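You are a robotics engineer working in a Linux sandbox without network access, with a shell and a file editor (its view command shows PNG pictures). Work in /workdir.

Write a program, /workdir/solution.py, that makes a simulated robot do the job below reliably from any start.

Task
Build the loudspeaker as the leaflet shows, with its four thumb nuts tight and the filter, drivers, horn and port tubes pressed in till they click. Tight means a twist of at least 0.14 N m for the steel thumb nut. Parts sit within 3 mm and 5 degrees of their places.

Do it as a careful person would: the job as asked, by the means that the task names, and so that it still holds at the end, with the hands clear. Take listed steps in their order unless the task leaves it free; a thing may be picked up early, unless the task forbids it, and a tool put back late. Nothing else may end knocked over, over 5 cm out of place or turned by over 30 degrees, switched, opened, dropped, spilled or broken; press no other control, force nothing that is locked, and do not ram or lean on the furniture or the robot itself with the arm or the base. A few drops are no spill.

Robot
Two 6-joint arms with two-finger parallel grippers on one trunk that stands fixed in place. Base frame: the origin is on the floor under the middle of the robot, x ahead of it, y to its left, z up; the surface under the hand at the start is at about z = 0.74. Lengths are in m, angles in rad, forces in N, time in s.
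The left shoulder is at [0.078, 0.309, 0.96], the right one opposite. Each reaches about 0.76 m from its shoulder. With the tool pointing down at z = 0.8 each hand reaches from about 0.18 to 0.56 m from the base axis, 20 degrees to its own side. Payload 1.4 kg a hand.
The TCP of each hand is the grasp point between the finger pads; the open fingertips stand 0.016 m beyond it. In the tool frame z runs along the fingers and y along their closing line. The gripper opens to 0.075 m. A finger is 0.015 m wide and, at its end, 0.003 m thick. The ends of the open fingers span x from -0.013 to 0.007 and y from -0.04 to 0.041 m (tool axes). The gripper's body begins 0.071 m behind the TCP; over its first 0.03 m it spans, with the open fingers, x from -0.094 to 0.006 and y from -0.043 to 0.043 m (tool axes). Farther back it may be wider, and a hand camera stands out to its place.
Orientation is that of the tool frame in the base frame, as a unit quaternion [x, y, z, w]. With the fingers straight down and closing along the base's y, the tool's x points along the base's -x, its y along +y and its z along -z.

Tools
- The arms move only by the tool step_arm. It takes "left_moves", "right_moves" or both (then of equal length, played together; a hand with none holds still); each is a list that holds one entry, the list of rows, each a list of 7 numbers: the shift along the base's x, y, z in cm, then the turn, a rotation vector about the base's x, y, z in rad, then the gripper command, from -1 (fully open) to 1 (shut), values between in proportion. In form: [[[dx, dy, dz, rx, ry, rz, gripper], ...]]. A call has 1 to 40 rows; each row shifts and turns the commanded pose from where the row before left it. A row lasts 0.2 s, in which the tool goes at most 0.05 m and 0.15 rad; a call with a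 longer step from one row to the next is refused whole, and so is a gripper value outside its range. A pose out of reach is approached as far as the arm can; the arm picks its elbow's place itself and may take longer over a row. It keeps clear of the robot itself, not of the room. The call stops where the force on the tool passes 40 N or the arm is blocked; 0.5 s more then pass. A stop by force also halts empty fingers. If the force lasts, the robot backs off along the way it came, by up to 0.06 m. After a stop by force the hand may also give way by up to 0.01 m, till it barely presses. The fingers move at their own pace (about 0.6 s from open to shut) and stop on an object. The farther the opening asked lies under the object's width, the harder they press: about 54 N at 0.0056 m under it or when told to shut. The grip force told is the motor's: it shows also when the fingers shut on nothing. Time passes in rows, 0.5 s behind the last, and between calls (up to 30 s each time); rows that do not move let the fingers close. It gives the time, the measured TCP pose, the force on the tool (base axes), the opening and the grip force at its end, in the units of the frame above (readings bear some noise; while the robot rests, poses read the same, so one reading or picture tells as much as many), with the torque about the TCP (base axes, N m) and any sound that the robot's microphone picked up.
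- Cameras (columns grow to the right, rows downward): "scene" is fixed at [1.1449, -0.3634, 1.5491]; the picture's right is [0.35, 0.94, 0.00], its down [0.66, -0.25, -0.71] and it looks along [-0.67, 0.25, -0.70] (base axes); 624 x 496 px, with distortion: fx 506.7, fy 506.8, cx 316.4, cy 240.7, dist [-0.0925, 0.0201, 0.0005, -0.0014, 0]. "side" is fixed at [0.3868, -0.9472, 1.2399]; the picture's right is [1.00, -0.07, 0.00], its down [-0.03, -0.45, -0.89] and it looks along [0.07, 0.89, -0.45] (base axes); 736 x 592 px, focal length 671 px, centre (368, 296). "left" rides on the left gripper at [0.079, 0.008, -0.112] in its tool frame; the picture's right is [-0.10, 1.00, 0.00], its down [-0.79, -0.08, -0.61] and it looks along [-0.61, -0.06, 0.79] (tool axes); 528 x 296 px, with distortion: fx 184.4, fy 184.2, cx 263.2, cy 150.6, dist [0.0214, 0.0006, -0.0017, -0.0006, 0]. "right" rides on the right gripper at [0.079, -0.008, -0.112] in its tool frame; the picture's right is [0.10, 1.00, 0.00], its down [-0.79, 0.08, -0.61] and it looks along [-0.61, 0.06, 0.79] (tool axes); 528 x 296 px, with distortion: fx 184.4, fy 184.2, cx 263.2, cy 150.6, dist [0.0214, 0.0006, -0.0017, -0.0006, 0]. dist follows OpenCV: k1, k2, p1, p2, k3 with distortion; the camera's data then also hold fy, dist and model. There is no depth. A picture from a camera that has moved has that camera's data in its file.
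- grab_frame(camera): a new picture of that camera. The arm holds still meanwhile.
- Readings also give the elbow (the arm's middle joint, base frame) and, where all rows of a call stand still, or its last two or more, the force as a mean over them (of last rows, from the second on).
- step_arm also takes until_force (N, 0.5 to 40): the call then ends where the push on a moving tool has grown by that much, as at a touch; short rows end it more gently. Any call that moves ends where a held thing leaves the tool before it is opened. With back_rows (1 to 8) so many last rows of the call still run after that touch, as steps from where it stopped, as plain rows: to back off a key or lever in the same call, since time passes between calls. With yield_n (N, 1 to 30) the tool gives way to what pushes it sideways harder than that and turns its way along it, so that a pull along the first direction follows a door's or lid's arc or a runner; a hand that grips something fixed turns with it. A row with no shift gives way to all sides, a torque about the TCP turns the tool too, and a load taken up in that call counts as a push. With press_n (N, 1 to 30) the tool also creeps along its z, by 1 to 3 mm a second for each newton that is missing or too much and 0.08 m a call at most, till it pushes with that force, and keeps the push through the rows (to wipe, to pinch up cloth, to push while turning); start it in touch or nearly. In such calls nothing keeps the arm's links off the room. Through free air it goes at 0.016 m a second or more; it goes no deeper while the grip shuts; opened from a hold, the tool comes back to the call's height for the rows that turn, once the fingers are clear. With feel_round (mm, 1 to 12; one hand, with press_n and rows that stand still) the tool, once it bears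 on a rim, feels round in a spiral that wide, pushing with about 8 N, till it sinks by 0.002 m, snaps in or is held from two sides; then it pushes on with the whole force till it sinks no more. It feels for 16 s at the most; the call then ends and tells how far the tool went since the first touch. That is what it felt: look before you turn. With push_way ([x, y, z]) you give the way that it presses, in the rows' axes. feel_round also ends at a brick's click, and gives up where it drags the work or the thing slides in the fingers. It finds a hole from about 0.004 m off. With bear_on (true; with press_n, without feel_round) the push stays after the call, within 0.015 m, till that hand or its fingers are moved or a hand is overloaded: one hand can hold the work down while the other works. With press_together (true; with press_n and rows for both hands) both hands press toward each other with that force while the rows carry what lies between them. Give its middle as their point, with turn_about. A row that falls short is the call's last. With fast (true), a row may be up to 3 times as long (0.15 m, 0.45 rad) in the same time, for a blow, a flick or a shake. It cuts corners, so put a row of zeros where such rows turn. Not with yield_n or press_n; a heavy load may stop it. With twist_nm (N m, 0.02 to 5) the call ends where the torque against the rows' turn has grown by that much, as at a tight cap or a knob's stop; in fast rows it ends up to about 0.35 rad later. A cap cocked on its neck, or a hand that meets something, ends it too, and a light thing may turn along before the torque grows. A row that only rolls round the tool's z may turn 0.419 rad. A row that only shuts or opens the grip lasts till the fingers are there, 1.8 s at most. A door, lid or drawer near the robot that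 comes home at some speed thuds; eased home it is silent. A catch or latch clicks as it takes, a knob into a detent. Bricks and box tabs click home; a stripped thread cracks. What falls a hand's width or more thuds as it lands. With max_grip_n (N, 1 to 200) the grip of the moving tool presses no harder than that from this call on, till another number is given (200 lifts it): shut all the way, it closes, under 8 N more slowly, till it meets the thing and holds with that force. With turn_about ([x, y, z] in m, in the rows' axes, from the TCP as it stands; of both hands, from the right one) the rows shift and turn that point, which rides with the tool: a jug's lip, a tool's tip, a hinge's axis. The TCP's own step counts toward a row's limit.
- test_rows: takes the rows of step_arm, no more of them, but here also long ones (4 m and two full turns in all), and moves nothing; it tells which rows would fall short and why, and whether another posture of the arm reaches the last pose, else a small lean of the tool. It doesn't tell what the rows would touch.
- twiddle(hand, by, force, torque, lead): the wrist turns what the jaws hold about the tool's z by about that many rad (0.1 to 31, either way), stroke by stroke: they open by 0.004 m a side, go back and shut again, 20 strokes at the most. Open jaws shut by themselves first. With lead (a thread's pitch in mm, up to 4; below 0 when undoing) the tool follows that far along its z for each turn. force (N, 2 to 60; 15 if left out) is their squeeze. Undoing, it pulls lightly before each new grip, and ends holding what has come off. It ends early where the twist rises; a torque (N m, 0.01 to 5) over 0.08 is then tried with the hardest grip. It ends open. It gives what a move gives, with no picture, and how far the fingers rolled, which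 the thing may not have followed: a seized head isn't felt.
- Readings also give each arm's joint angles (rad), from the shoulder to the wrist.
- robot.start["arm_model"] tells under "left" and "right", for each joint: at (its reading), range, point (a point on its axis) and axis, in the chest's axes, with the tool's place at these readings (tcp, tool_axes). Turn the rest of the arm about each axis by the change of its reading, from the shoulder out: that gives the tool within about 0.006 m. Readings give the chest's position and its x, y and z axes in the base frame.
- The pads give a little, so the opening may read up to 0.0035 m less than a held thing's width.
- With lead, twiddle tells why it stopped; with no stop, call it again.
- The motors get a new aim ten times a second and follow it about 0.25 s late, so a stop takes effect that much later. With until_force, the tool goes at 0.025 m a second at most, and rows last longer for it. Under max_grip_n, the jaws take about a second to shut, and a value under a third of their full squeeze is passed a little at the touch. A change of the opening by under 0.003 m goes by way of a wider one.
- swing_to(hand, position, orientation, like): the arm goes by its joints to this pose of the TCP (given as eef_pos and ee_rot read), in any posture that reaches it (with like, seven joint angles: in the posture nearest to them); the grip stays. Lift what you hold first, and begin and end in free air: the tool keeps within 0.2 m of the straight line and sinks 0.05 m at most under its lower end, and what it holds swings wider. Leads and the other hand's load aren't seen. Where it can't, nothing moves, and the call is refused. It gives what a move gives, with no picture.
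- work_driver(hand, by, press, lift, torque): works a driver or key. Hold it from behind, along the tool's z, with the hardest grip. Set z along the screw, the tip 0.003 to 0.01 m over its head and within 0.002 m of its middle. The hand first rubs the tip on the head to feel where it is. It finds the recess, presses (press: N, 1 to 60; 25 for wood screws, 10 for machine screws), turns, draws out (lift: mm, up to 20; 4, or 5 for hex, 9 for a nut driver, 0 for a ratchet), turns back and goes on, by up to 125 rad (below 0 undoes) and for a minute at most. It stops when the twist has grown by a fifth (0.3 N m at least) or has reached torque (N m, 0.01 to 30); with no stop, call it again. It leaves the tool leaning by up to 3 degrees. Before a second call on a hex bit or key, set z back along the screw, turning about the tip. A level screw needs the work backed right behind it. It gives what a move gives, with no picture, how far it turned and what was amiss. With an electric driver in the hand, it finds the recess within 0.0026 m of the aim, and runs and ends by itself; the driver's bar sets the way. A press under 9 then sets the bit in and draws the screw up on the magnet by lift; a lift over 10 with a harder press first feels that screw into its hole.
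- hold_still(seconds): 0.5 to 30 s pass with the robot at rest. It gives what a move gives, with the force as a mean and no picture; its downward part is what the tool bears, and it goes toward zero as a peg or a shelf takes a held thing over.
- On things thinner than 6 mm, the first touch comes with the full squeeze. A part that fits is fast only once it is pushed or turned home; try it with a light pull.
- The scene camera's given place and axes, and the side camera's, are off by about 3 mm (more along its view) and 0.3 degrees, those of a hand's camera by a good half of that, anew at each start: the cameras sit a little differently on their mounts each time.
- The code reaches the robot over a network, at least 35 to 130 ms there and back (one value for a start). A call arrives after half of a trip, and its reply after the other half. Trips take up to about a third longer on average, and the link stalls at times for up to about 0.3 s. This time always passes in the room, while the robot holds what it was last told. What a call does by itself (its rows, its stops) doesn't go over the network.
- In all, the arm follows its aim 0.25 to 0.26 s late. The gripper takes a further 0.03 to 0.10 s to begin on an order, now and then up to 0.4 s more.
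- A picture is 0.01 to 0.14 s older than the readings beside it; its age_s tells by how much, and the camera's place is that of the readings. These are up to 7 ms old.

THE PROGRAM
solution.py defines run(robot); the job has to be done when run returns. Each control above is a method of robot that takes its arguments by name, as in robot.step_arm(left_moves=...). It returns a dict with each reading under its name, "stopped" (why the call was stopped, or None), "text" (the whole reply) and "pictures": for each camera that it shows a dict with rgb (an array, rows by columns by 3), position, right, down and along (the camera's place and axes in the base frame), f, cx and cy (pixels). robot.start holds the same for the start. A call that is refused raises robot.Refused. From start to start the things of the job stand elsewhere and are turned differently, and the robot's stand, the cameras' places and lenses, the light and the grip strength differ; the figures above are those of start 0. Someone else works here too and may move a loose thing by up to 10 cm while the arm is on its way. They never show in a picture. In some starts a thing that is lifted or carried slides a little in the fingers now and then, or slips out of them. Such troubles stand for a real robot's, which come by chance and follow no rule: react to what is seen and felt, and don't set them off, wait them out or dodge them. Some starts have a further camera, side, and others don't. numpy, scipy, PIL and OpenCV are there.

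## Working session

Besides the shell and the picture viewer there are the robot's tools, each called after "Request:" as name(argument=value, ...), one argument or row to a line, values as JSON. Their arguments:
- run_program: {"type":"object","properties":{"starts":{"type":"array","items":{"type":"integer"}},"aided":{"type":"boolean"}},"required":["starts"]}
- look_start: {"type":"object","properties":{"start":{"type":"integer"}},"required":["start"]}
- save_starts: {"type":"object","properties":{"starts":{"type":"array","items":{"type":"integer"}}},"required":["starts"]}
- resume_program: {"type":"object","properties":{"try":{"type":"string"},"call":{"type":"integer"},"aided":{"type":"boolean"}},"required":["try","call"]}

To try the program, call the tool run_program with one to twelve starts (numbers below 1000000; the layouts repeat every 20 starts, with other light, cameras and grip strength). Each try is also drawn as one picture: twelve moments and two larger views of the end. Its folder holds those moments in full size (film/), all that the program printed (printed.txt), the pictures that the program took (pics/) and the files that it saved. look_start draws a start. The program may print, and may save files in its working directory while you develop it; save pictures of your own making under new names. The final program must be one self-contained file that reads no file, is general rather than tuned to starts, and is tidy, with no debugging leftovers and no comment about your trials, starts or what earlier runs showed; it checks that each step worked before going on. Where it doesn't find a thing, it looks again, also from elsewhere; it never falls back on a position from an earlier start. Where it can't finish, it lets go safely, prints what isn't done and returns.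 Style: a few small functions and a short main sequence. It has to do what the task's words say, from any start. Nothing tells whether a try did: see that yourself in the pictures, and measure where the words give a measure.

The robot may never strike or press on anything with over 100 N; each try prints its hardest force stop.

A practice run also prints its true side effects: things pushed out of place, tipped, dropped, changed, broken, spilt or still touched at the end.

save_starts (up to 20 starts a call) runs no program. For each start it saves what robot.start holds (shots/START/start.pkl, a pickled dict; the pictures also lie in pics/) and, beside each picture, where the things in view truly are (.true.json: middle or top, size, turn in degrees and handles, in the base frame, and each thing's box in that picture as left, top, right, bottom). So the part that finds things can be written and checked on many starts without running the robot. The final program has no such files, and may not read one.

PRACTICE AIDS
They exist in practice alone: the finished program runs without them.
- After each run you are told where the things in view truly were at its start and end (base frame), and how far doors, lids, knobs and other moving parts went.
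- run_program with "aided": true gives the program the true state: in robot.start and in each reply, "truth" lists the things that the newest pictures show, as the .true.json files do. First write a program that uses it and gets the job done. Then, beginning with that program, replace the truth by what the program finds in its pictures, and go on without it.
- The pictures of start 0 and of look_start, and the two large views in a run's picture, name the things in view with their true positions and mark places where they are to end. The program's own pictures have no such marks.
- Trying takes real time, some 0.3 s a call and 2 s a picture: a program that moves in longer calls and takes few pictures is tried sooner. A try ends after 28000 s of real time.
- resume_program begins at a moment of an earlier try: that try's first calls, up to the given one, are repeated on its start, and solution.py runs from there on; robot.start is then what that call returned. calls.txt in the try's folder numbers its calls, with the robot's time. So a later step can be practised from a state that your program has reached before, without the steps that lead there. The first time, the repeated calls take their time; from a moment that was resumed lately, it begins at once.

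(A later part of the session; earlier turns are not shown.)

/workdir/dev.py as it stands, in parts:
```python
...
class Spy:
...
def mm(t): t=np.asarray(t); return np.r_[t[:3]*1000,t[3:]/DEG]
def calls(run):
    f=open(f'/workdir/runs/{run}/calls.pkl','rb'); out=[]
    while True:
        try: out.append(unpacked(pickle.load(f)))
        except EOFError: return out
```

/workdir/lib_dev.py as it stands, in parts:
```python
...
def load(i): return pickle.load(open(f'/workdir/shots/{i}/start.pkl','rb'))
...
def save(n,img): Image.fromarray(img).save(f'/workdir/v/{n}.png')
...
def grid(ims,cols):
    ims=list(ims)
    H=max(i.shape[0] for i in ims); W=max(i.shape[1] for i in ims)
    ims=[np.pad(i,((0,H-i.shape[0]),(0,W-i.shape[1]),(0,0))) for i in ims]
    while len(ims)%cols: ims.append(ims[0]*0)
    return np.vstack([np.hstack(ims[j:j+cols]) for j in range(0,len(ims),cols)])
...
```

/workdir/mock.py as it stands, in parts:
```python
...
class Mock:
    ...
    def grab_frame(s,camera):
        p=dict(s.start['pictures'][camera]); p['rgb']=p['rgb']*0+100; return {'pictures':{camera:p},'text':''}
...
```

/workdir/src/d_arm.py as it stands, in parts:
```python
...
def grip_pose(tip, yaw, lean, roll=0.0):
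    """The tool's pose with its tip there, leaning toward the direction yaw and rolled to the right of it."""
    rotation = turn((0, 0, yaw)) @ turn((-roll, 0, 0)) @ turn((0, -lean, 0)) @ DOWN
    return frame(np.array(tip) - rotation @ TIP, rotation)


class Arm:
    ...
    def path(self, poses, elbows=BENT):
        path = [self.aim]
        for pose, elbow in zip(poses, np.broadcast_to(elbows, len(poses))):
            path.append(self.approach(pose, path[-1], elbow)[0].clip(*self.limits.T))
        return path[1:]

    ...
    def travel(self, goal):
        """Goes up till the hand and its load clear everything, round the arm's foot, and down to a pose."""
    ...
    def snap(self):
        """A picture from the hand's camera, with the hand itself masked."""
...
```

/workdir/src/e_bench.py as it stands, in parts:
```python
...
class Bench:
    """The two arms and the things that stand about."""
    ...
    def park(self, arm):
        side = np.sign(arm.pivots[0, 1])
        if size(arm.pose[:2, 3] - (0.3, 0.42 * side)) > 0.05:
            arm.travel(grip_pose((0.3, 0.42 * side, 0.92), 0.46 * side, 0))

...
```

```bash
cd /workdir; cat > t.py <<'E'
from dev import *
import re
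np.set_printoptions(precision=3)
for s,rng in ((20,range(245,254)),(22,range(247,254)),(39,range(18,24)),(26,range(128,135))):
    C=calls(f'016_start{s}')
    print('=====',s)
    for i in rng:
        n,k,r=C[i]
        if n!='step_arm': print(i,n); continue
        side='left' if 'left_moves' in k else 'right'
        rows=np.array(k[side+'_moves'][0])
        l=[x for x in r['text'].split('\n') if 'reach' in x or 'stopp' in x]
        print(i,len(rows),side,'sum',rows[:,:6].sum(0),'g %.2f'%rows[-1,6],'w',r[side+'_gripper_width'],'gf',r[side+'_grip_force'],'F',r[side+'_contact_force'],r[side+'_moment'],'\n      J',r[side+'_joint angles'],r[side+'_eef_pos'],' '.join(l)[:300])
print(C[0][2]['arm_model']['right']['range'])
E
python t.py; sed -n 150,160p runs/016_start22/log.txt
```

```text
===== 20
245 27 right sum [ 0.318  0.259 -0.028  0.052 -0.059  3.158] g 0.01 w 0.037 gf 0.0 F [-10.5, -0.6, -0.5] [-0.05, -0.05, -0.06] 
      J [0.103, 0.747, 0.0, 1.312, 1.094, 1.347, -1.593] [0.5004, -0.2599, 0.8462] 
246 1 right sum [0. 0. 0. 0. 0. 0.] g 1.00 w 0.0204 gf 54.1 F [0.6, 0.1, 1.3] [-0.02, -0.2, -0.05] 
      J [0.105, 0.747, 0.0, 1.309, 1.098, 1.346, -1.599] [0.5008, -0.2593, 0.8467] 
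247 27 right sum [-0.307 -0.227  0.113 -0.046  0.031 -3.156] g 1.00 w 0.0209 gf 53.8 F [-7.4, -0.6, -0.9] [0.17, -0.27, 0.38] 
      J [0.073, 0.756, 0.0, 1.292, 1.108, 1.758, 1.471] [0.4962, -0.2555, 0.8472] 
248 1 right sum [0. 0. 0. 0. 0. 0.] g 0.01 w 0.0366 gf 0.1 F [1.3, 0.0, 0.4] [0.01, 0.04, 0.01] 
      J [0.075, 0.756, 0.0, 1.293, 1.108, 1.756, 1.468] [0.4959, -0.2547, 0.8475] right hand out of reach, approached as far as the arm can: row 1 (row 1: the arm can't take that pose from this posture; short by 0.0 m and 0.052 rad)
249 1 right sum [0. 0. 0. 0. 0. 0.] g -0.16 w 0.0435 gf 0.2 F [1.5, -0.6, 0.2] [0.01, 0.03, -0.02] 
      J [0.075, 0.756, 0.0, 1.293, 1.108, 1.756, 1.468] [0.4959, -0.2547, 0.8475] 
250 6 right sum [-0.025 -0.062  6.357  0.    -0.005  0.   ] g -0.16 w 0.0435 gf 0.1 F [-0.2, -1.2, -0.3] [0.0, -0.03, -0.01] 
      J [0.065, 0.733, 0.0, 1.107, 1.326, 1.756, 1.457] [0.4962, -0.2592, 0.9035] 
251 grab_frame
252 15 right sum [ 0.076  0.366 -2.79   0.037 -0.04   1.58 ] g 0.07 w 0.0345 gf 0.0 F [-6.8, -1.5, -1.0] [-0.03, 0.0, 0.03] 
      J [0.089, 0.688, 0.0, 1.26, 1.002, 1.531, -0.08] [0.4983, -0.2577, 0.8852] 
253 grab_frame
===== 22
247 27 right sum [0.091 0.228 0.037 0.025 0.062 3.159] g 0.01 w 0.0369 gf 0.1 F [-7.5, -0.6, -0.4] [-0.03, -0.08, -0.06] 
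      J [0.141, 0.677, 0.0, 1.424, 1.049, 1.382, -1.567] [0.4824, -0.2522, 0.8482] 
248 1 right sum [0. 0. 0. 0. 0. 0.] g 1.00 w 0.0208 gf 50.3 F [-0.6, 0.3, 0.1] [0.02, -0.11, -0.01] 
      J [0.141, 0.675, 0.0, 1.424, 1.044, 1.382, -1.566] [0.4837, -0.2517, 0.8486] 
249 27 right sum [ 0.003 -0.256 -0.044 -0.023 -0.092 -3.16 ] g 1.00 w 0.0001 gf 38.5 F [0.6, 0.2, 0.0] [-0.01, 0.0, -0.05] 
      J [0.11, 0.661, 0.0, 1.447, 0.815, 1.735, 0.536] [0.4968, -0.2566, 0.8507] stopped in row 20 (right hand): the held thing left the tool; the commanded pose is now the measured one
250 1 right sum [0. 0. 0. 0. 0. 0.] g 0.81 w 0.0078 gf 0.0 F [1.2, 0.0, -0.9] [0.0, -0.01, 0.0] 
      J [0.112, 0.661, 0.0, 1.447, 0.82, 1.735, 0.539] [0.4956, -0.2564, 0.8504] 
251 6 right sum [-0.038 -0.106  6.358  0.001 -0.005  0.   ] g 0.81 w 0.0078 gf 0.1 F [-1.1, 0.0, -1.4] [-0.04, -0.05, 0.01] 
      J [0.11, 0.609, 0.0, 1.292, 1.035, 1.733, 0.534] [0.4928, -0.2572, 0.9099] 
252 grab_frame
253 5 right sum [-1.431  0.825 -3.378  0.017  0.062  0.451] g 0.07 w 0.0352 gf 0.0 F [-0.1, 0.6, 1.2] [-0.01, 0.04, -0.05] 
      J [0.124, 0.607, 0.0, 1.401, 0.93, 1.611, 0.115] [0.4807, -0.2495, 0.883] 
===== 39
18 grab_frame
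19 2 right sum [ 0.216 -0.17   0.945 -0.008 -0.008 -0.015] g -0.37 w 0.052 gf 0.1 F [2.0, -1.1, -0.9] [-0.01, -0.01, 0.02] 
      J [-0.386, 0.85, 0.0, 1.447, 0.461, 1.408, -0.316] [0.5212, -0.4732, 0.7778] 
20 1 right sum [0. 0. 0. 0. 0. 0.] g 1.00 w 0.0355 gf 57.0 F [-0.4, 0.2, -0.6] [0.0, -0.07, -0.02] 
      J [-0.387, 0.848, 0.0, 1.449, 0.461, 1.407, -0.311] [0.5202, -0.4733, 0.7779] 
21 6 right sum [-0.01   0.105  2.506 -0.001  0.     0.001] g 1.00 w 0.0002 gf 42.5 F [0.6, -0.2, -0.2] [-0.02, 0.04, 0.01] 
      J [-0.386, 0.806, 0.0, 1.419, 0.529, 1.407, -0.311] [0.5229, -0.4727, 0.8034] stopped in row 6 (right hand): the held thing left the tool; the commanded pose is now the measured one
22 1 right sum [0. 0. 0. 0. 0. 0.] g 0.81 w 0.0081 gf 0.0 F [-0.6, 1.0, 0.0] [0.01, 0.01, 0.02] 
      J [-0.386, 0.805, 0.0, 1.419, 0.529, 1.407, -0.311] [0.5229, -0.4727, 0.8035] 
23 6 right sum [ 0.052  0.249  6.394 -0.002 -0.004 -0.   ] g 0.81 w 0.0081 gf 0.1 F [7.0, -2.0, -0.3] [-0.02, 0.02, -0.01] 
      J [-0.384, 0.724, 0.0, 1.307, 0.726, 1.407, -0.309] [0.5215, -0.4716, 0.8636] 
===== 26
128 2 right sum [ 0.249  0.405  0.046  0.028  0.007 -0.01 ] g 1.00 w 0.049 gf 54.0 F [-5.1, -3.3, 0.2] [-0.02, -0.06, 0.0] 
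      J [0.496, 1.208, 0.0, 0.703, 0.805, 1.052, -0.939] [0.5559, 0.0271, 0.8032] 
129 2 right sum [-0.141 -0.24   0.178 -0.005  0.002  0.007] g 1.00 w 0.049 gf 53.7 F [2.4, 0.6, 0.0] [0.0, -0.08, -0.02] 
      J [0.494, 1.208, 0.0, 0.71, 0.806, 1.049, -0.942] [0.554, 0.0253, 0.8008] 
130 2 right sum [ 0.084  0.121 -0.466 -0.002 -0.007  0.001] g 1.00 w 0.049 gf 54.0 F [4.2, 0.3, -0.1] [0.0, 0.03, -0.01] 
      J [0.496, 1.208, 0.0, 0.726, 0.787, 1.051, -0.942] [0.5538, 0.026, 0.7963] 
131 1 right sum [0. 0. 0. 0. 0. 0.] g -0.49 w 0.056 gf 0.0 F [-3.9, -1.7, -0.7] [0.01, -0.05, -0.04] 
      J [0.496, 1.204, 0.0, 0.719, 0.794, 1.054, -0.949] [0.5557, 0.0259, 0.8001] 
132 8 right sum [-0.16  -0.43   8.326  0.004 -0.006 -0.004] g -0.49 w 0.056 gf 0.2 F [3.1, 1.4, -2.2] [0.01, 0.06, 0.04] 
      J [0.49, 1.168, 0.0, 0.518, 1.004, 1.047, -0.951] [0.5588, 0.0253, 0.8714] stopped in row 8 (right hand): the force on the tool passed its limit at 40 N (the readings are from after the stop); the commanded pose is now the measured one
133 grab_frame
134 grab_frame
[[-2.58309, 3.01942], [-1.53589, 2.05949], [0.0, 0.0], [0.03491, 3.05433], [-1.53589, 1.53589], [0.03491, 3.10669], [-2.05949, 2.05949]]
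    #221 stroke [-0.2 -0.4 0.2 -0.1 0.4 0.2] stud [-0.7 -0.1 4.5] w20.8 F[3.0 0.4 0.2] Mz0.07 true z 830 yaw 96
    #225 stroke [0.0 -2.0 0.1 0.0 0.3 0.1] stud [-0.6 -0.0 4.5] w20.9 F[-1.6 -0.1 0.5] Mz0.04 true z 829 yaw -84
    #229 stroke [-0.1 0.5 -0.2 0.3 0.4 0.1] stud [-0.9 -0.1 4.5] w20.6 F[-2.5 0.1 -0.5] Mz0.06 true z 829 yaw 96
    #233 stroke [-0.0 -0.5 -0.1 0.0 0.2 0.2] stud [-1.1 -0.1 4.5] w21.1 F[-3.5 -0.1 0.5] Mz0.02 true z 828 yaw -83
    #237 stroke [0.0 -0.3 0.4 0.3 0.5 -0.3] stud [-1.1 -0.1 4.5] w20.6 F[4.0 1.0 0.7] Mz-0.05 true z 828 yaw 96
    #241 stroke [-0.3 -1.2 -0.6 0.3 0.6 -0.2] stud [-1.1 -0.1 4.5] w20.8 F[-3.2 -1.7 -0.1] Mz0.08 true z 827 yaw -84
    #245 stroke [0.1 -0.6 0.3 0.1 0.3 0.3] stud [-1.5 -0.2 4.5] w20.7 F[-2.2 -0.6 0.5] Mz0.04 true z 827 yaw 96
  #249 t=502.4 step_arm {} stopped=stopped in row 20 (right hand): the held thing left the tool; the commanded pose is now the measured one | stopped in row 20 (right hand): the held thing left the tool; the commanded pose is now the measured one
FAIL 6 c/d_arm.py", line 227, in push
    self.play(path, strains, free=False)
    ~~~~~~~~~^^^^^^^^^^^^^^^^^^^^^^^^^^^
```

```bash
cd /workdir; python events.py 016 5 2>&1 | cut -c1-200; sed -n 20,60p runs/016_start20/log.txt | cut -c1-220
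```

```text
016_start20
   grip
   54.8
   #41 felt pad [0.563, -0.368, 0.758]->[0.564, -0.372, 0.758] yaw -90.0->-91.0
   #41 wood brace [0.67, -0.405, 0.78]->[0.671, -0.411, 0.78] yaw -90.0->-91.0
   #88 felt pad [0.564, -0.372, 0.758]->[0.563, -0.362, 0.764] yaw -91.0->-88.0
   #88 felt pad [0.489, -0.37, 0.758]->[0.488, -0.365, 0.761] yaw -91.0->-88.0
   #88  thumb nut [0.418, -0.478, 0.754]->[0.423, -0.475, 0.755] yaw -91.0->-89.0
016_start22
   grip
   50.8
   #249 STOP stopped in row 20 (right hand): the held thing left the tool; the comm
   #258 er cabinet [0.541, -0.075, 0.787]->[0.538, -0.074, 0.79] yaw -94.0->-95.0
   #258 felt pad [0.532, -0.181, 0.762]->[0.527, -0.18, 0.765] yaw 85.0->84.0
   #258 wood brace [0.538, -0.107, 0.784]->[0.535, -0.106, 0.787] yaw -5.0->-5.0
   #258 ker baffle [0.541, -0.076, 0.822]->[0.539, -0.074, 0.825] yaw -95.0->-96.0
016_start24
   grip
   54.9
   #260 er cabinet [0.56, -0.07, 0.787]->[0.557, -0.069, 0.791] yaw -85.0->-86.0
   #260 felt pad [0.567, -0.176, 0.762]->[0.563, -0.175, 0.767] yaw 95.0->94.0
   #260 wood brace [0.562, -0.102, 0.784]->[0.559, -0.101, 0.788] yaw 5.0->4.0
   #260 ker baffle [0.561, -0.07, 0.822]->[0.559, -0.069, 0.826] yaw -85.0->-86.0
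   #260 ter module [0.56, -0.07, 0.765]->[0.557, -0.069, 0.768] yaw -85.0->-86.0
016_start26
   grip
   54.5
   #132 STOP stopped in row 8 (right hand): the force on the tool passed its limit 
016_start28
   grip
   50.8
   #243 STOP stopped in row 24 (right hand): the held thing left the tool; the comm
   #254 er cabinet [0.541, -0.073, 0.787]->[0.538, -0.072, 0.79] yaw -90.0->-91.0
   #254 felt pad [0.541, -0.181, 0.762]->[0.536, -0.179, 0.765] yaw 90.0->89.0
   #254 wood brace [0.541, -0.105, 0.784]->[0.537, -0.104, 0.787] yaw 0.0->-1.0
   #254 ter module [0.541, -0.073, 0.765]->[0.538, -0.072, 0.768] yaw -90.0->-91.0
016_start29
   grip
   57.9
   #251 STOP stopped in row 25 (right hand): the held thing left the tool; the comm
   #261 er cabinet [0.549, -0.08, 0.787]->[0.546, -0.079, 0.79] yaw -90.0->-91.0
   #261 wood brace [0.549, -0.048, 0.784]->[0.546, -0.048, 0.787] yaw 0.0->-2.0
   #261 felt pad [0.547, -0.186, 0.762]->[0.541, -0.186, 0.766] yaw 90.0->89.0
   #261 wood brace [0.549, -0.112, 0.784]->[0.545, -0.111, 0.787] yaw 0.0->-1.0
016_start30 grip 53.6
016_start31
   grip
   54.9
   #79 felt pad [0.563, -0.368, 0.758]->[0.561, -0.368, 0.772] yaw -90.0->-90.0
   #79 felt pad [0.487, -0.368, 0.758]->[0.485, -0.368, 0.766] yaw -90.0->-90.0
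   #81 felt pad [0.561, -0.367, 0.773]->[0.562, -0.367, 0.758] yaw -90.0->-90.0
   #81 felt pad [0.485, -0.368, 0.766]->[0.487, -0.368, 0.758] yaw -90.0->-90.0
   #390 STOP stopped in row 13 (left hand): the held thing left the tool; the comma
016_start33 grip 55.8
016_start35
   grip
   56.8
   #92 felt pad [0.563, -0.366, 0.758]->[0.564, -0.36, 0.765] yaw -89.0->-87.0
   #92 felt pad [0.487, -0.367, 0.758]->[0.488, -0.363, 0.762] yaw -89.0->-87.0
   #92  thumb nut [0.42, -0.477, 0.754]->[0.425, -0.475, 0.755] yaw -89.0->-88.0
   #94 felt pad [0.564, -0.358, 0.764]->[0.564, -0.358, 0.758] yaw -87.0->-87.0
016_start37
   grip
   58.7
   #248 STOP stopped in row 21 (right hand): the held thing left the tool; the comm
   #248 felt pad [0.551, -0.182, 0.762]->[0.547, -0.181, 0.762] yaw 88.0->87.0
   #259 er cabinet [0.551, -0.077, 0.787]->[0.549, -0.075, 0.791] yaw -93.0->-94.0
   #259 felt pad [0.547, -0.181, 0.762]->[0.543, -0.18, 0.766] yaw 87.0->86.0
   #259 wood brace [0.549, -0.108, 0.784]->[0.546, -0.107, 0.788] yaw -3.0->-4.0
016_start39
   grip
   57.7
   #21 STOP stopped in row 6 (right hand): the held thing left the tool; the comma
   #281 STOP stopped in row 23 (right hand): the held thing left the tool; the comm
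   #291 er cabinet [0.562, -0.069, 0.787]->[0.559, -0.069, 0.79] yaw -96.0->-96.0
   #291 wood brace [0.565, -0.037, 0.784]->[0.562, -0.037, 0.787] yaw -5.0->-6.0
   #291 felt pad [0.551, -0.175, 0.762]->[0.546, -0.175, 0.766] yaw 84.0->83.0
  #33 look r 0.82/800 [-0.2 0.1 0.2 -0.1 0.0 0.1] fil 0.87/59
#33 t=53 DONE filter seen [0.2 0.2 0.4] T[0.0 0.0 0.0 0.0 0.0] clicked
== checkpoint 1 at call 33 t=53.5
#33 t=53 TAKE brace right worth 0.57 lean 31 [623.4 -405.1 748.0]
  #35 look r 0.80/506 [0.6 -0.5 1.7 0.0 -0.5 0.1] bra 0.80/138
  #37 look r 0.81/574 [-0.2 0.5 0.6 0.3 -0.0 0.1] bra 0.81/155
  #42 taken [-1.2 -2.0 0.1] w4.8 F[12.7 -0.4 -0.4] Mz0.04 tilt 14
  #44 look r 0.79/1397 [-0.0 -0.8 -1.1 0.1 0.3 0.2] 
    #47 r1.0 f1.5 [-154.7 -52.7 33.1] T[-152.6 -53.8 21.0 -86.0 7.0] w5.4 F[0.9 0.2 3.7] Mz0.03
    #48 r1.0 f1.5 [-153.8 -52.6 32.3] T[-152.6 -53.8 21.0 -87.0 5.0] w5.4 F[0.2 0.4 3.3] Mz-0.03
    #49 r1.0 f1.5 [-152.2 -51.9 31.0] T[-151.6 -53.7 21.0 -86.0 4.0] w5.4 F[-0.2 0.3 2.3] Mz-0.07
  #52 squared [-3.7 0.0 -3.6 -0.0 -0.3 -0.0] w5.0 F[-1.4 -1.1 0.7] Mz0.02 true-est [2.8 -0.1 0.0] 0
  #54 look r 0.80/734 [0.8 -0.2 0.3 0.0 -0.1 0.2] 
  #54 held 0.80/98 [-0.7 -0.3 -0.4 -0.1 0.4 0.2] vs grasp [-0.7 -0.4 0.4]
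  #56 look r 0.81/757 [0.6 -0.6 -0.3 -0.1 0.1 -0.0] 
  #56 held 0.80/99 [0.0 0.0 -0.0 -0.0 0.0 -0.1] vs grasp [-0.6 -0.4 0.5]
  #58 lined [0.6 -0.8 68.4] cab [-0.6 0.8 68.4] T[1.1 -0.7 68.0 0.0 1.0]
    #59 r0.5 f0.5 [-0.7 0.3 63.6] T[1.1 0.3 63.0 0.0 1.0] w5.0 F[1.5 2.3 3.5] Mz-0.05
    #60 r0.5 f0.5 [-0.6 1.6 54.5] T[1.1 0.3 54.0 0.0 0.0] w5.0 F[-0.7 -0.1 0.2] Mz-0.07
    #61 r0.5 f0.5 [-0.8 1.1 46.5] T[1.1 0.3 46.0 0.0 0.0] w5.0 F[2.0 1.6 1.0] Mz-0.01
    #62 r0.5 f0.5 [-1.0 1.1 44.5] T[1.1 0.3 44.0 0.0 0.0] w5.0 F[-0.3 -0.2 -0.1] Mz-0.03
    #64 r0.5 f0.5 [-1.5 1.7 32.9] T[0.1 0.2 32.0 0.0 0.0] w5.9 F[-5.8 -3.0 -0.1] Mz-0.06
    #65 r0.5 f0.5 [-1.4 1.0 22.6] T[0.1 0.2 21.0 0.0 0.0] w5.9 F[6.8 4.9 0.0] Mz-0.07
    #66 r0.5 f0.5 [-0.8 2.1 11.4] T[0.1 0.2 11.0 0.0 0.0] w5.9 F[-10.1 -5.2 -0.4] Mz0.00
    #67 r0.5 f0.5 [-1.5 1.1 1.3] T[0.1 0.2 0.0 0.0 0.0] w5.9 F[8.1 5.2 0.8] Mz-0.08
  #70 look r 0.82/787 [0.3 0.2 -0.2 -0.0 -0.0 0.2] bra 0.79/93
#70 t=113 DONE brace seen [-0.0 1.4 0.1] T[0.1 0.2 0.0 0.0 0.0] 
== checkpoint 2 at call 70 t=113.5
#70 t=113 TAKE brace right worth 0.43 lean 23 [669.7 -404.9 748.0]
  #72 look r 0.80/313 [-0.9 3.3 1.2 0.3 0.2 0.6] bra 0.78/157
  #74 look r 0.78/293 [-0.4 2.1 0.1 0.1 0.1 0.2] bra 0.77/156
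FAIL 2 y", line 204, in fit_part
    take(bench, part, plan)
    ~~~~^^^^^^^^^^^^^^^^^^^
  File "/workdir/tracing.py", line 23, in w
    r=fn(*a,**k)
  File "/workdir/src/h_steps.py", line 38, in take
    check_grip(arm)
    ~~~~~~~~~~^^^^^
  File "/workdir/src/h_steps.py", line 18, in check_grip
    raise Trouble(f'the {arm.held.name} is not in the fingers')
```

```bash
cd /workdir; sed -n 1,40p runs/016_start39/log.txt | cut -c1-220; echo ======; sed -n 40,100p runs/016_start30/log.txt | cut -c1-220
```

```text
  #3 look l 0.86/1319 [4.9 -0.3 9.1 1.1 4.4 3.2] 
  #5 look l 0.85/851 [1.5 -3.2 -1.7 -0.6 0.1 -0.0] 
  #7 look l 0.87/822 [0.2 2.1 -0.3 0.1 0.3 0.1] 
  #10 look r 0.78/1334 [3.3 -1.5 5.2 -1.7 -0.8 2.6] 
  #12 look r 0.78/1095 [-1.3 0.1 -0.3 0.2 -0.0 0.1] 
  #14 look r 0.78/724 [0.0 -0.7 0.2 -0.0 -0.1 0.1] 
== checkpoint 0 at call 14 t=25.7
#14 t=25 TAKE filter right worth 0.92 lean 23 [525.2 -469.4 748.0]
  #16 look r 0.76/589 [-0.6 1.8 -1.4 0.0 -0.3 -0.1] fil 0.86/75
  #18 look r 0.73/452 [0.9 0.2 -0.6 -0.1 -0.1 -0.1] fil 0.81/73
  #21 t=36.6 step_arm {} stopped=stopped in row 6 (right hand): the held thing left the tool; the commanded pose is now the measured one | stopped in row 6 (right hand): the held thing left the tool; the commanded pose i
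FAIL 0 rm.py", line 182, in follow
    self.play(path + path[-1:], **options)
    ~~~~~~~~~^^^^^^^^^^^^^^^^^^^^^^^^^^^^^
  File "/workdir/src/d_arm.py", line 168, in play
    raise Trouble(f"the {self.side} arm was stopped: {reply['stopped'] or 'out of reach'}")
dev.Trouble: the right arm was stopped: stopped in row 6 (right hand): the held thing left the tool; the commanded pose is now the measured one

   moved filter [527.3 -469.4 773.1] [522.0 -469.0 748.0] 0
#24 t=39 TAKE filter right worth 0.92 lean 23 [522.0 -469.0 748.0]
  #26 look r 0.76/590 [0.1 0.4 0.1 0.0 -0.2 -0.0] fil 0.85/77
  #28 look r 0.75/464 [0.4 -0.4 -0.4 -0.2 -0.1 -0.2] fil 0.83/73
  #30 taken [-0.2 0.6 0.2] w35.3 F[-0.8 0.6 -3.8] Mz-0.01 tilt 1
  #32 look r 0.76/776 [-0.9 -0.4 0.3 -0.1 0.2 0.3] 
  #32 held 0.78/52 [-0.5 -0.1 -0.9 -0.0 0.7 0.1] vs grasp [-0.5 -0.9 0.7]
  #34 look r 0.75/349 [-0.1 -0.8 -0.3 -0.0 0.2 -0.0] 
  #36 lined [1.5 0.9 11.3] cab [1.5 0.9 11.3] T[-0.1 1.0 11.0 0.0 1.0]
    #37 r0.5 f0.5 [1.2 -0.6 1.4] T[-1.0 -0.1 1.0 0.0 1.0] w35.3 F[-5.5 -3.9 -0.7] Mz0.00
  #38 t=58.9 step_arm {} stopped=None | heard: snap
    #38 r0.7 f4.0 [1.2 -0.5 -0.9] T[0.0 0.0 0.0 0.0 1.0] w35.8 F[-4.6 -1.6 4.2] Mz0.00
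    #39 r0.0 f0.0 [1.8 -0.6 0.5] T[0.0 0.0 0.0 0.0 1.0] w35.3 F[6.0 2.8 -0.7] Mz-0.01
  #42 look r 0.75/759 [-0.6 0.1 0.4 -0.0 0.1 0.0] fil 0.86/43
#42 t=63 DONE filter seen [0.2 0.1 0.5] T[0.0 0.0 0.0 0.0 0.0] clicked
== checkpoint 1 at call 42 t=63.6
#42 t=63 TAKE brace right worth 0.58 lean 37 [623.4 -405.1 747.9]
  #44 look r 0.77/514 [0.2 -0.1 0.6 0.3 -0.1 0.1] bra 0.74/138
  #46 look r 0.69/571 [0.2 -0.9 1.9 0.6 -0.1 0.1] bra 0.66/146
  #49 taken [0.1 -0.3 -0.3] w5.1 F[2.4 -0.6 0.5] Mz0.01 tilt 9
  #51 look r 0.72/1379 [-0.0 -2.1 -0.3 -0.1 0.3 0.2] 
    #54 r1.0 f1.5 [-177.2 -69.8 24.4] T[-178.7 -68.8 21.0 -85.0 1.0] w5.0 F[-2.5 0.1 2.7] Mz-0.05
======
    #62 r0.5 f0.5 [-1.1 -1.1 49.2] T[-0.7 -0.4 48.0 0.0 0.0] w5.0 F[1.7 0.4 -0.5] Mz-0.06
    #63 r0.5 f0.5 [-0.4 -1.1 43.4] T[0.4 0.5 43.0 0.0 0.0] w5.0 F[3.3 1.5 1.9] Mz0.02
    #65 r0.5 f0.5 [-1.0 -2.2 39.4] T[0.2 -0.5 38.0 0.0 1.0] w5.6 F[10.4 5.6 0.8] Mz-0.09
    #66 r0.5 f0.5 [-0.5 -2.0 31.8] T[0.2 -0.5 31.0 1.0 1.0] w5.6 F[-8.0 -3.7 -1.8] Mz-0.04
    #67 r0.5 f0.5 [0.3 -1.9 23.2] T[0.2 -0.5 22.0 1.0 1.0] w5.6 F[-9.9 -5.4 -0.3] Mz-0.01
    #68 r0.5 f0.5 [-0.7 -1.8 14.4] T[0.2 -0.5 13.0 1.0 1.0] w5.6 F[-4.4 -2.2 -1.3] Mz-0.04
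    #69 r0.5 f0.5 [-0.4 -1.7 7.9] T[0.2 -0.5 7.0 0.0 1.0] w5.6 F[0.8 0.5 1.1] Mz-0.05
    #70 r0.5 f0.5 [-0.7 -1.6 0.3] T[0.4 0.5 0.0 0.0 0.0] w5.6 F[5.5 3.2 2.1] Mz-0.04
  #73 look r 0.82/923 [-0.2 -0.1 -0.2 -0.1 0.1 0.0] bra 0.75/85
#73 t=112 DONE brace seen [-0.7 -0.9 1.8] T[0.4 0.5 0.0 0.0 0.0] 
== checkpoint 2 at call 73 t=112.2
#73 t=112 TAKE brace right worth 0.43 lean 23 [665.2 -405.0 748.0]
  #75 look r 0.84/315 [0.8 -0.6 1.6 -0.0 -0.2 -0.1] bra 0.82/156
  #77 look r 0.81/309 [0.4 0.4 -0.1 0.1 0.1 -0.1] bra 0.78/161
FAIL 2 y", line 204, in fit_part
    take(bench, part, plan)
    ~~~~^^^^^^^^^^^^^^^^^^^
  File "/workdir/tracing.py", line 23, in w
    r=fn(*a,**k)
  File "/workdir/src/h_steps.py", line 38, in take
    check_grip(arm)
    ~~~~~~~~~~^^^^^
  File "/workdir/src/h_steps.py", line 18, in check_grip
    raise Trouble(f'the {arm.held.name} is not in the fingers')
dev.Trouble: the brace is not in the fingers

   moved brace [681.7 -407.0 747.2] [666.0 -405.0 748.0] 0
#83 t=126 TAKE brace right worth 0.43 lean 23 [666.0 -405.0 748.0]
  #85 look r 0.84/292 [0.2 -1.2 1.0 -0.1 -0.1 -0.2] bra 0.84/146
  #87 look r 0.82/307 [0.1 1.2 0.0 0.0 0.1 0.0] bra 0.81/157
FAIL 2 y", line 204, in fit_part
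    take(bench, part, plan)
    ~~~~^^^^^^^^^^^^^^^^^^^
  File "/workdir/tracing.py", line 23, in w
    r=fn(*a,**k)
  File "/workdir/src/h_steps.py", line 38, in take
    check_grip(arm)
    ~~~~~~~~~~^^^^^
  File "/workdir/src/h_steps.py", line 18, in check_grip
    raise Trouble(f'the {arm.held.name} is not in the fingers')
dev.Trouble: the brace is not in the fingers

   moved brace [686.3 -406.5 752.0] [666.0 -405.0 748.0] 0
```

```bash
cd /workdir; cat lib_dev.py | head -40; cat > t.py <<'E'
from lib_dev import *
from dev import calls
C=calls('016_start24')
ims=[c[2]['pictures'][c[1]['camera']]['rgb'][::-1,::-1] for c in C[:16] if c[0]=='grab_frame']
ims=[cv2.resize(i,None,fx=1.5,fy=1.5) for i in ims[:6]]
save('a',grid(ims,2))
import pickle
S=[pickle.load(open(f'shots/{s}/start.pkl','rb')) for s in range(20)]
print([('side' in s['pictures']) for s in S])
save('b',grid([cv2.resize(s['pictures']['scene']['rgb'],(400,318),interpolation=cv2.INTER_AREA) for s in S],4))
E
python t.py
```

```text
import pickle, json, numpy as np, cv2
from PIL import Image
def load(i): return pickle.load(open(f'/workdir/shots/{i}/start.pkl','rb'))
def truth(i):
    out=[]
    import glob
    for f in sorted(glob.glob(f'/workdir/shots/{i}/pics/*.true.json')):
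        for t in json.load(open(f))['things']:
            if not any(o['name']==t['name'] and o['centre']==t['centre'] for o in out): out.append(t)
    return out
def up(img,k): return cv2.resize(img,None,fx=k,fy=k,interpolation=cv2.INTER_CUBIC)
def save(n,img): Image.fromarray(img).save(f'/workdir/v/{n}.png')
def pics(run):
    L=pickle.load(open(f'/workdir/runs/{run}/log.pkl','rb'))
    return L[0][2],[(k['camera'],r['pictures'][k['camera']],r['state']) for n,k,r in L if n=='grab_frame']
def grid(ims,cols):
    ims=list(ims)
    H=max(i.shape[0] for i in ims); W=max(i.shape[1] for i in ims)
    ims=[np.pad(i,((0,H-i.shape[0]),(0,W-i.shape[1]),(0,0))) for i in ims]
    while len(ims)%cols: ims.append(ims[0]*0)
    return np.vstack([np.hstack(ims[j:j+cols]) for j in range(0,len(ims),cols)])
def lab(im,t):
    im=im.copy(); cv2.putText(im,str(t),(4,16),0,0.55,(255,255,0),1); return im
def Kmat(p): return np.array([[p['f'],0,p['cx']],[0,p.get('fy',p['f']),p['cy']],[0,0,1]])
def undist(p):
    return cv2.undistort(p['rgb'],Kmat(p),np.array(p['dist'],float)) if 'dist' in p else p['rgb']
def ray(p,uv):
    uv=np.atleast_2d(np.array(uv,float))
    n=cv2.undistortPoints(uv[:,None],Kmat(p),np.array(p.get('dist',[0]*5),float))[:,0]
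    return n[:,:1]*p['right']+n[:,1:]*p['down']+p['along']
def proj(p,X):
    R=np.array([p['right'],p['down'],p['along']]); c=(np.atleast_2d(X)-p['position'])@R.T
    x,y=c[:,0]/c[:,2],c[:,1]/c[:,2]; k1,k2,p1,p2,k3=p.get('dist',[0]*5); r=x*x+y*y; g=1+k1*r+k2*r*r
    return np.c_[p['f']*(x*g+2*p1*x*y+p2*(r+2*x*x))+p['cx'],p.get('fy',p['f'])*(y*g+p1*(r+2*y*y)+2*p2*x*y)+p['cy']]
def tri(obs):
    A=np.zeros((3,3)); b=np.zeros(3)
    for p,uv in obs:
        d=ray(p,uv)[0]; d/=np.linalg.norm(d); M=np.eye(3)-np.outer(d,d); A+=M; b+=M@p['position']
    return np.linalg.solve(A,b)
def onz(p,uv,z):
[True, True, True, True, True, True, True, True, True, True, True, True, True, True, True, True, True, True, True, True]
```

View /workdir/v/a.png

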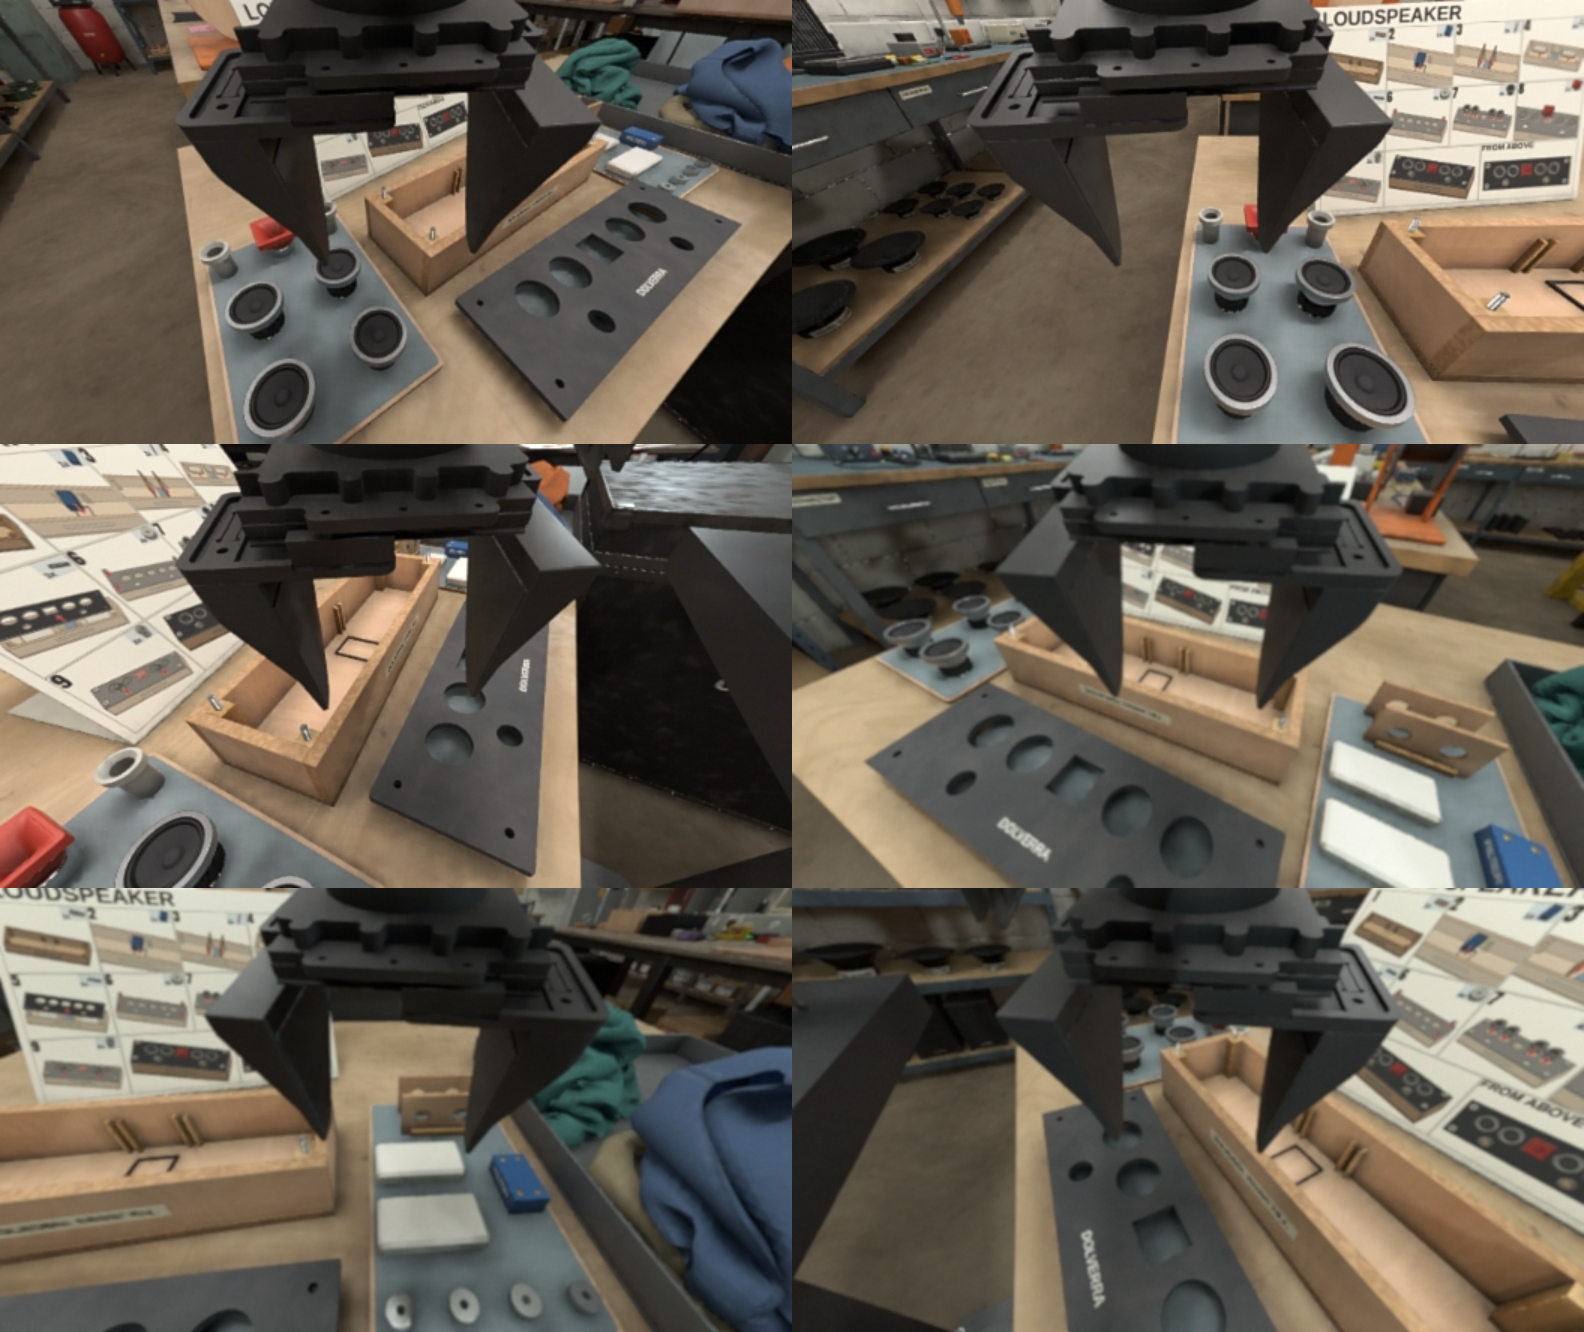

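View /workdir/v/b.png

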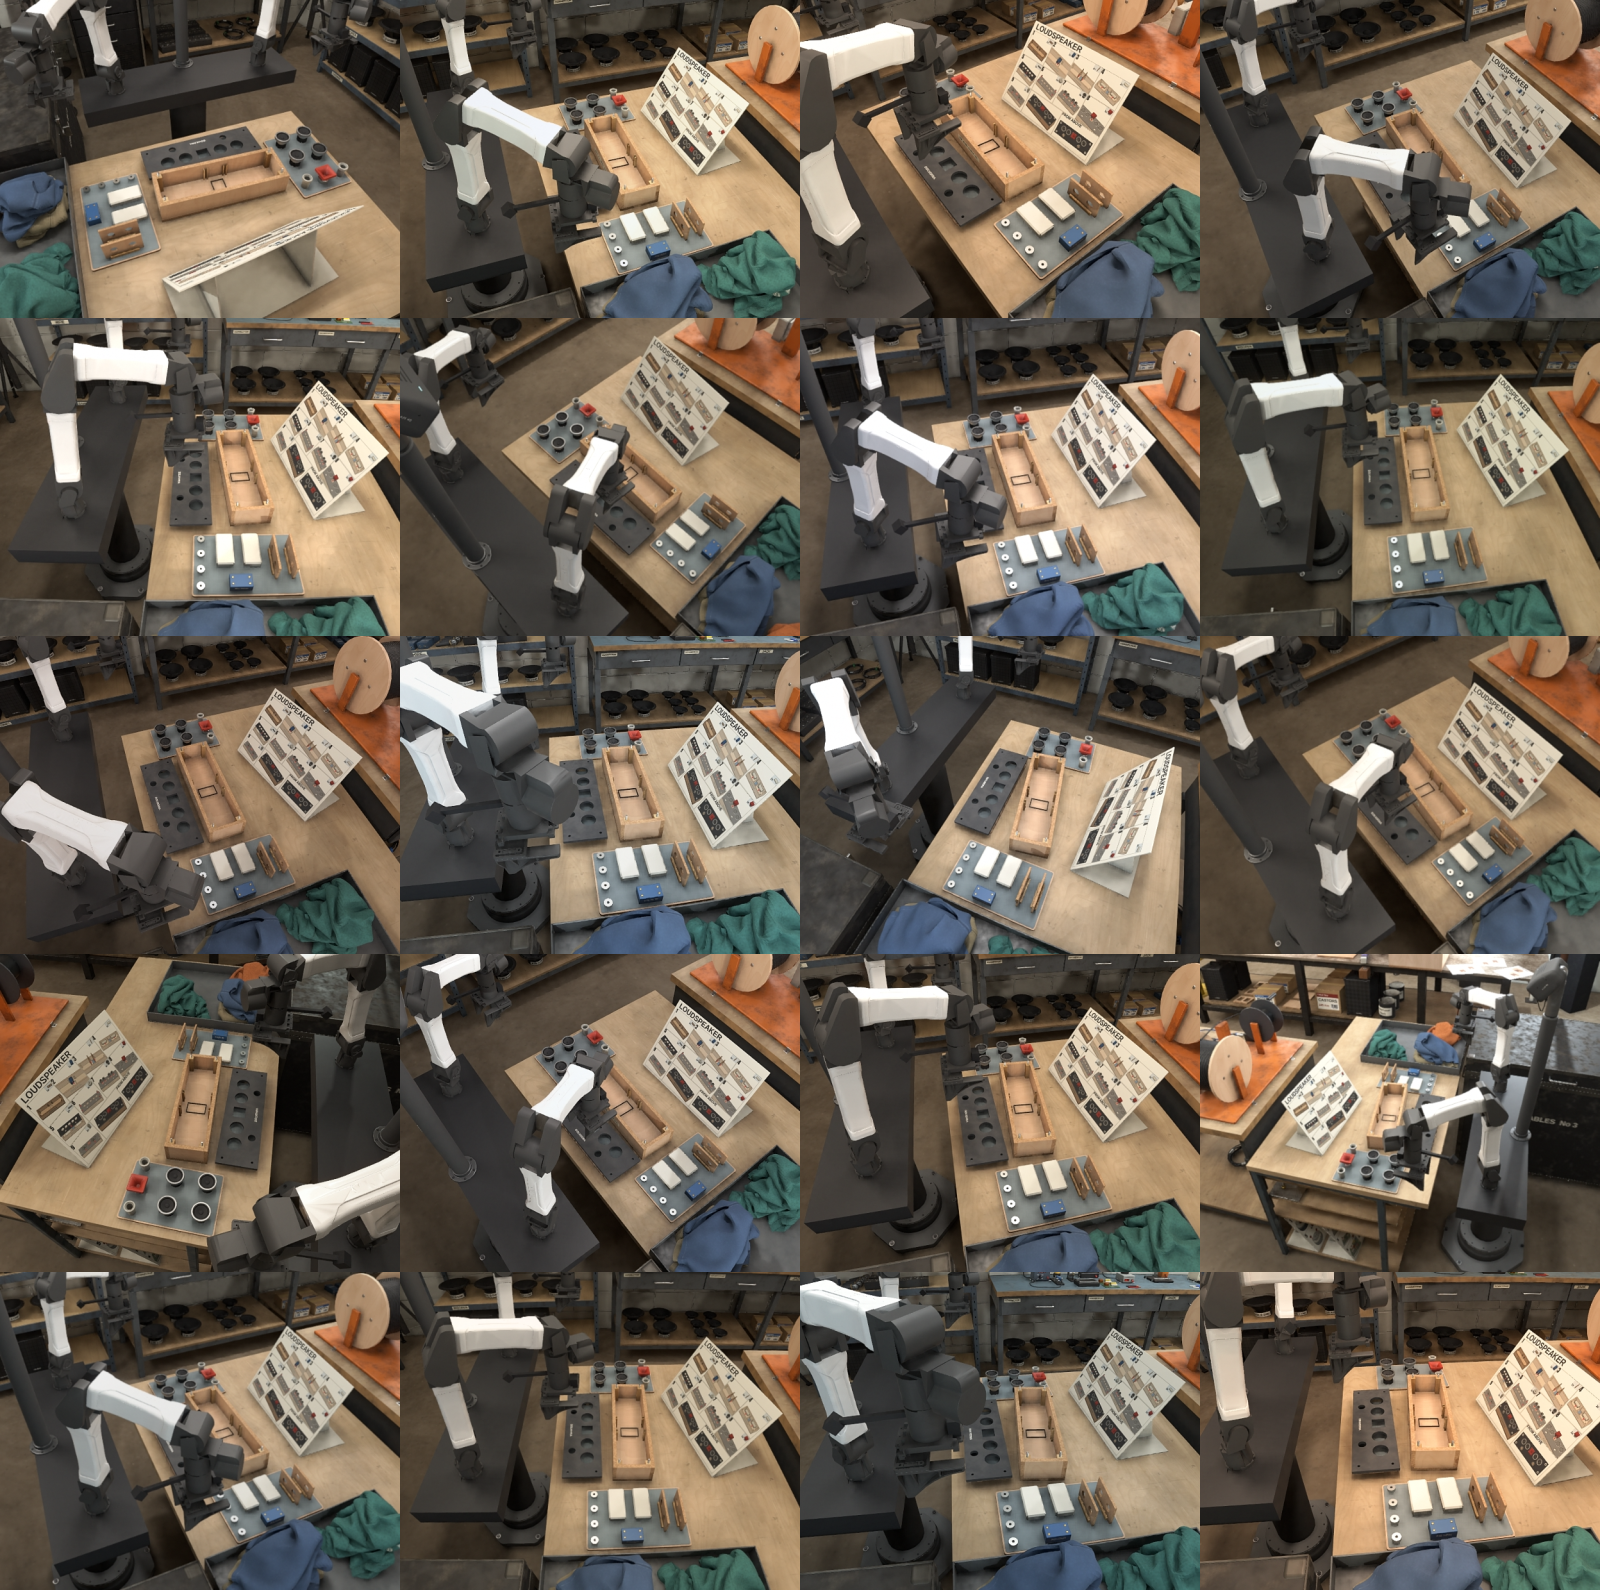

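```bash
cd /workdir
cat > solution.py <<'E'
import sys,os; sys.path.insert(0,'/workdir')
from tracing import *
def run(robot):
    spy=Spy(robot); b=Bench(spy)
    for a in b.arms: b.park(a)
    spy.grab_frame(camera='scene')
    for a in b.arms:
        k=np.sign(a.pivots[0,1])
        for x,y,z,yaw,lean in ((.38,.15,.96,-20,22),(.42,.33,.95,-5,28),(.48,.40,.92,-15,30),(.5,.25,.92,20,28),(.38,.33,.9,0,12)):
            a.travel(grip_pose((x,-.075+y*k,z),yaw*k*DEG,lean*DEG)); a.snap()
        b.park(a)
E
```

```text
(no output)
```

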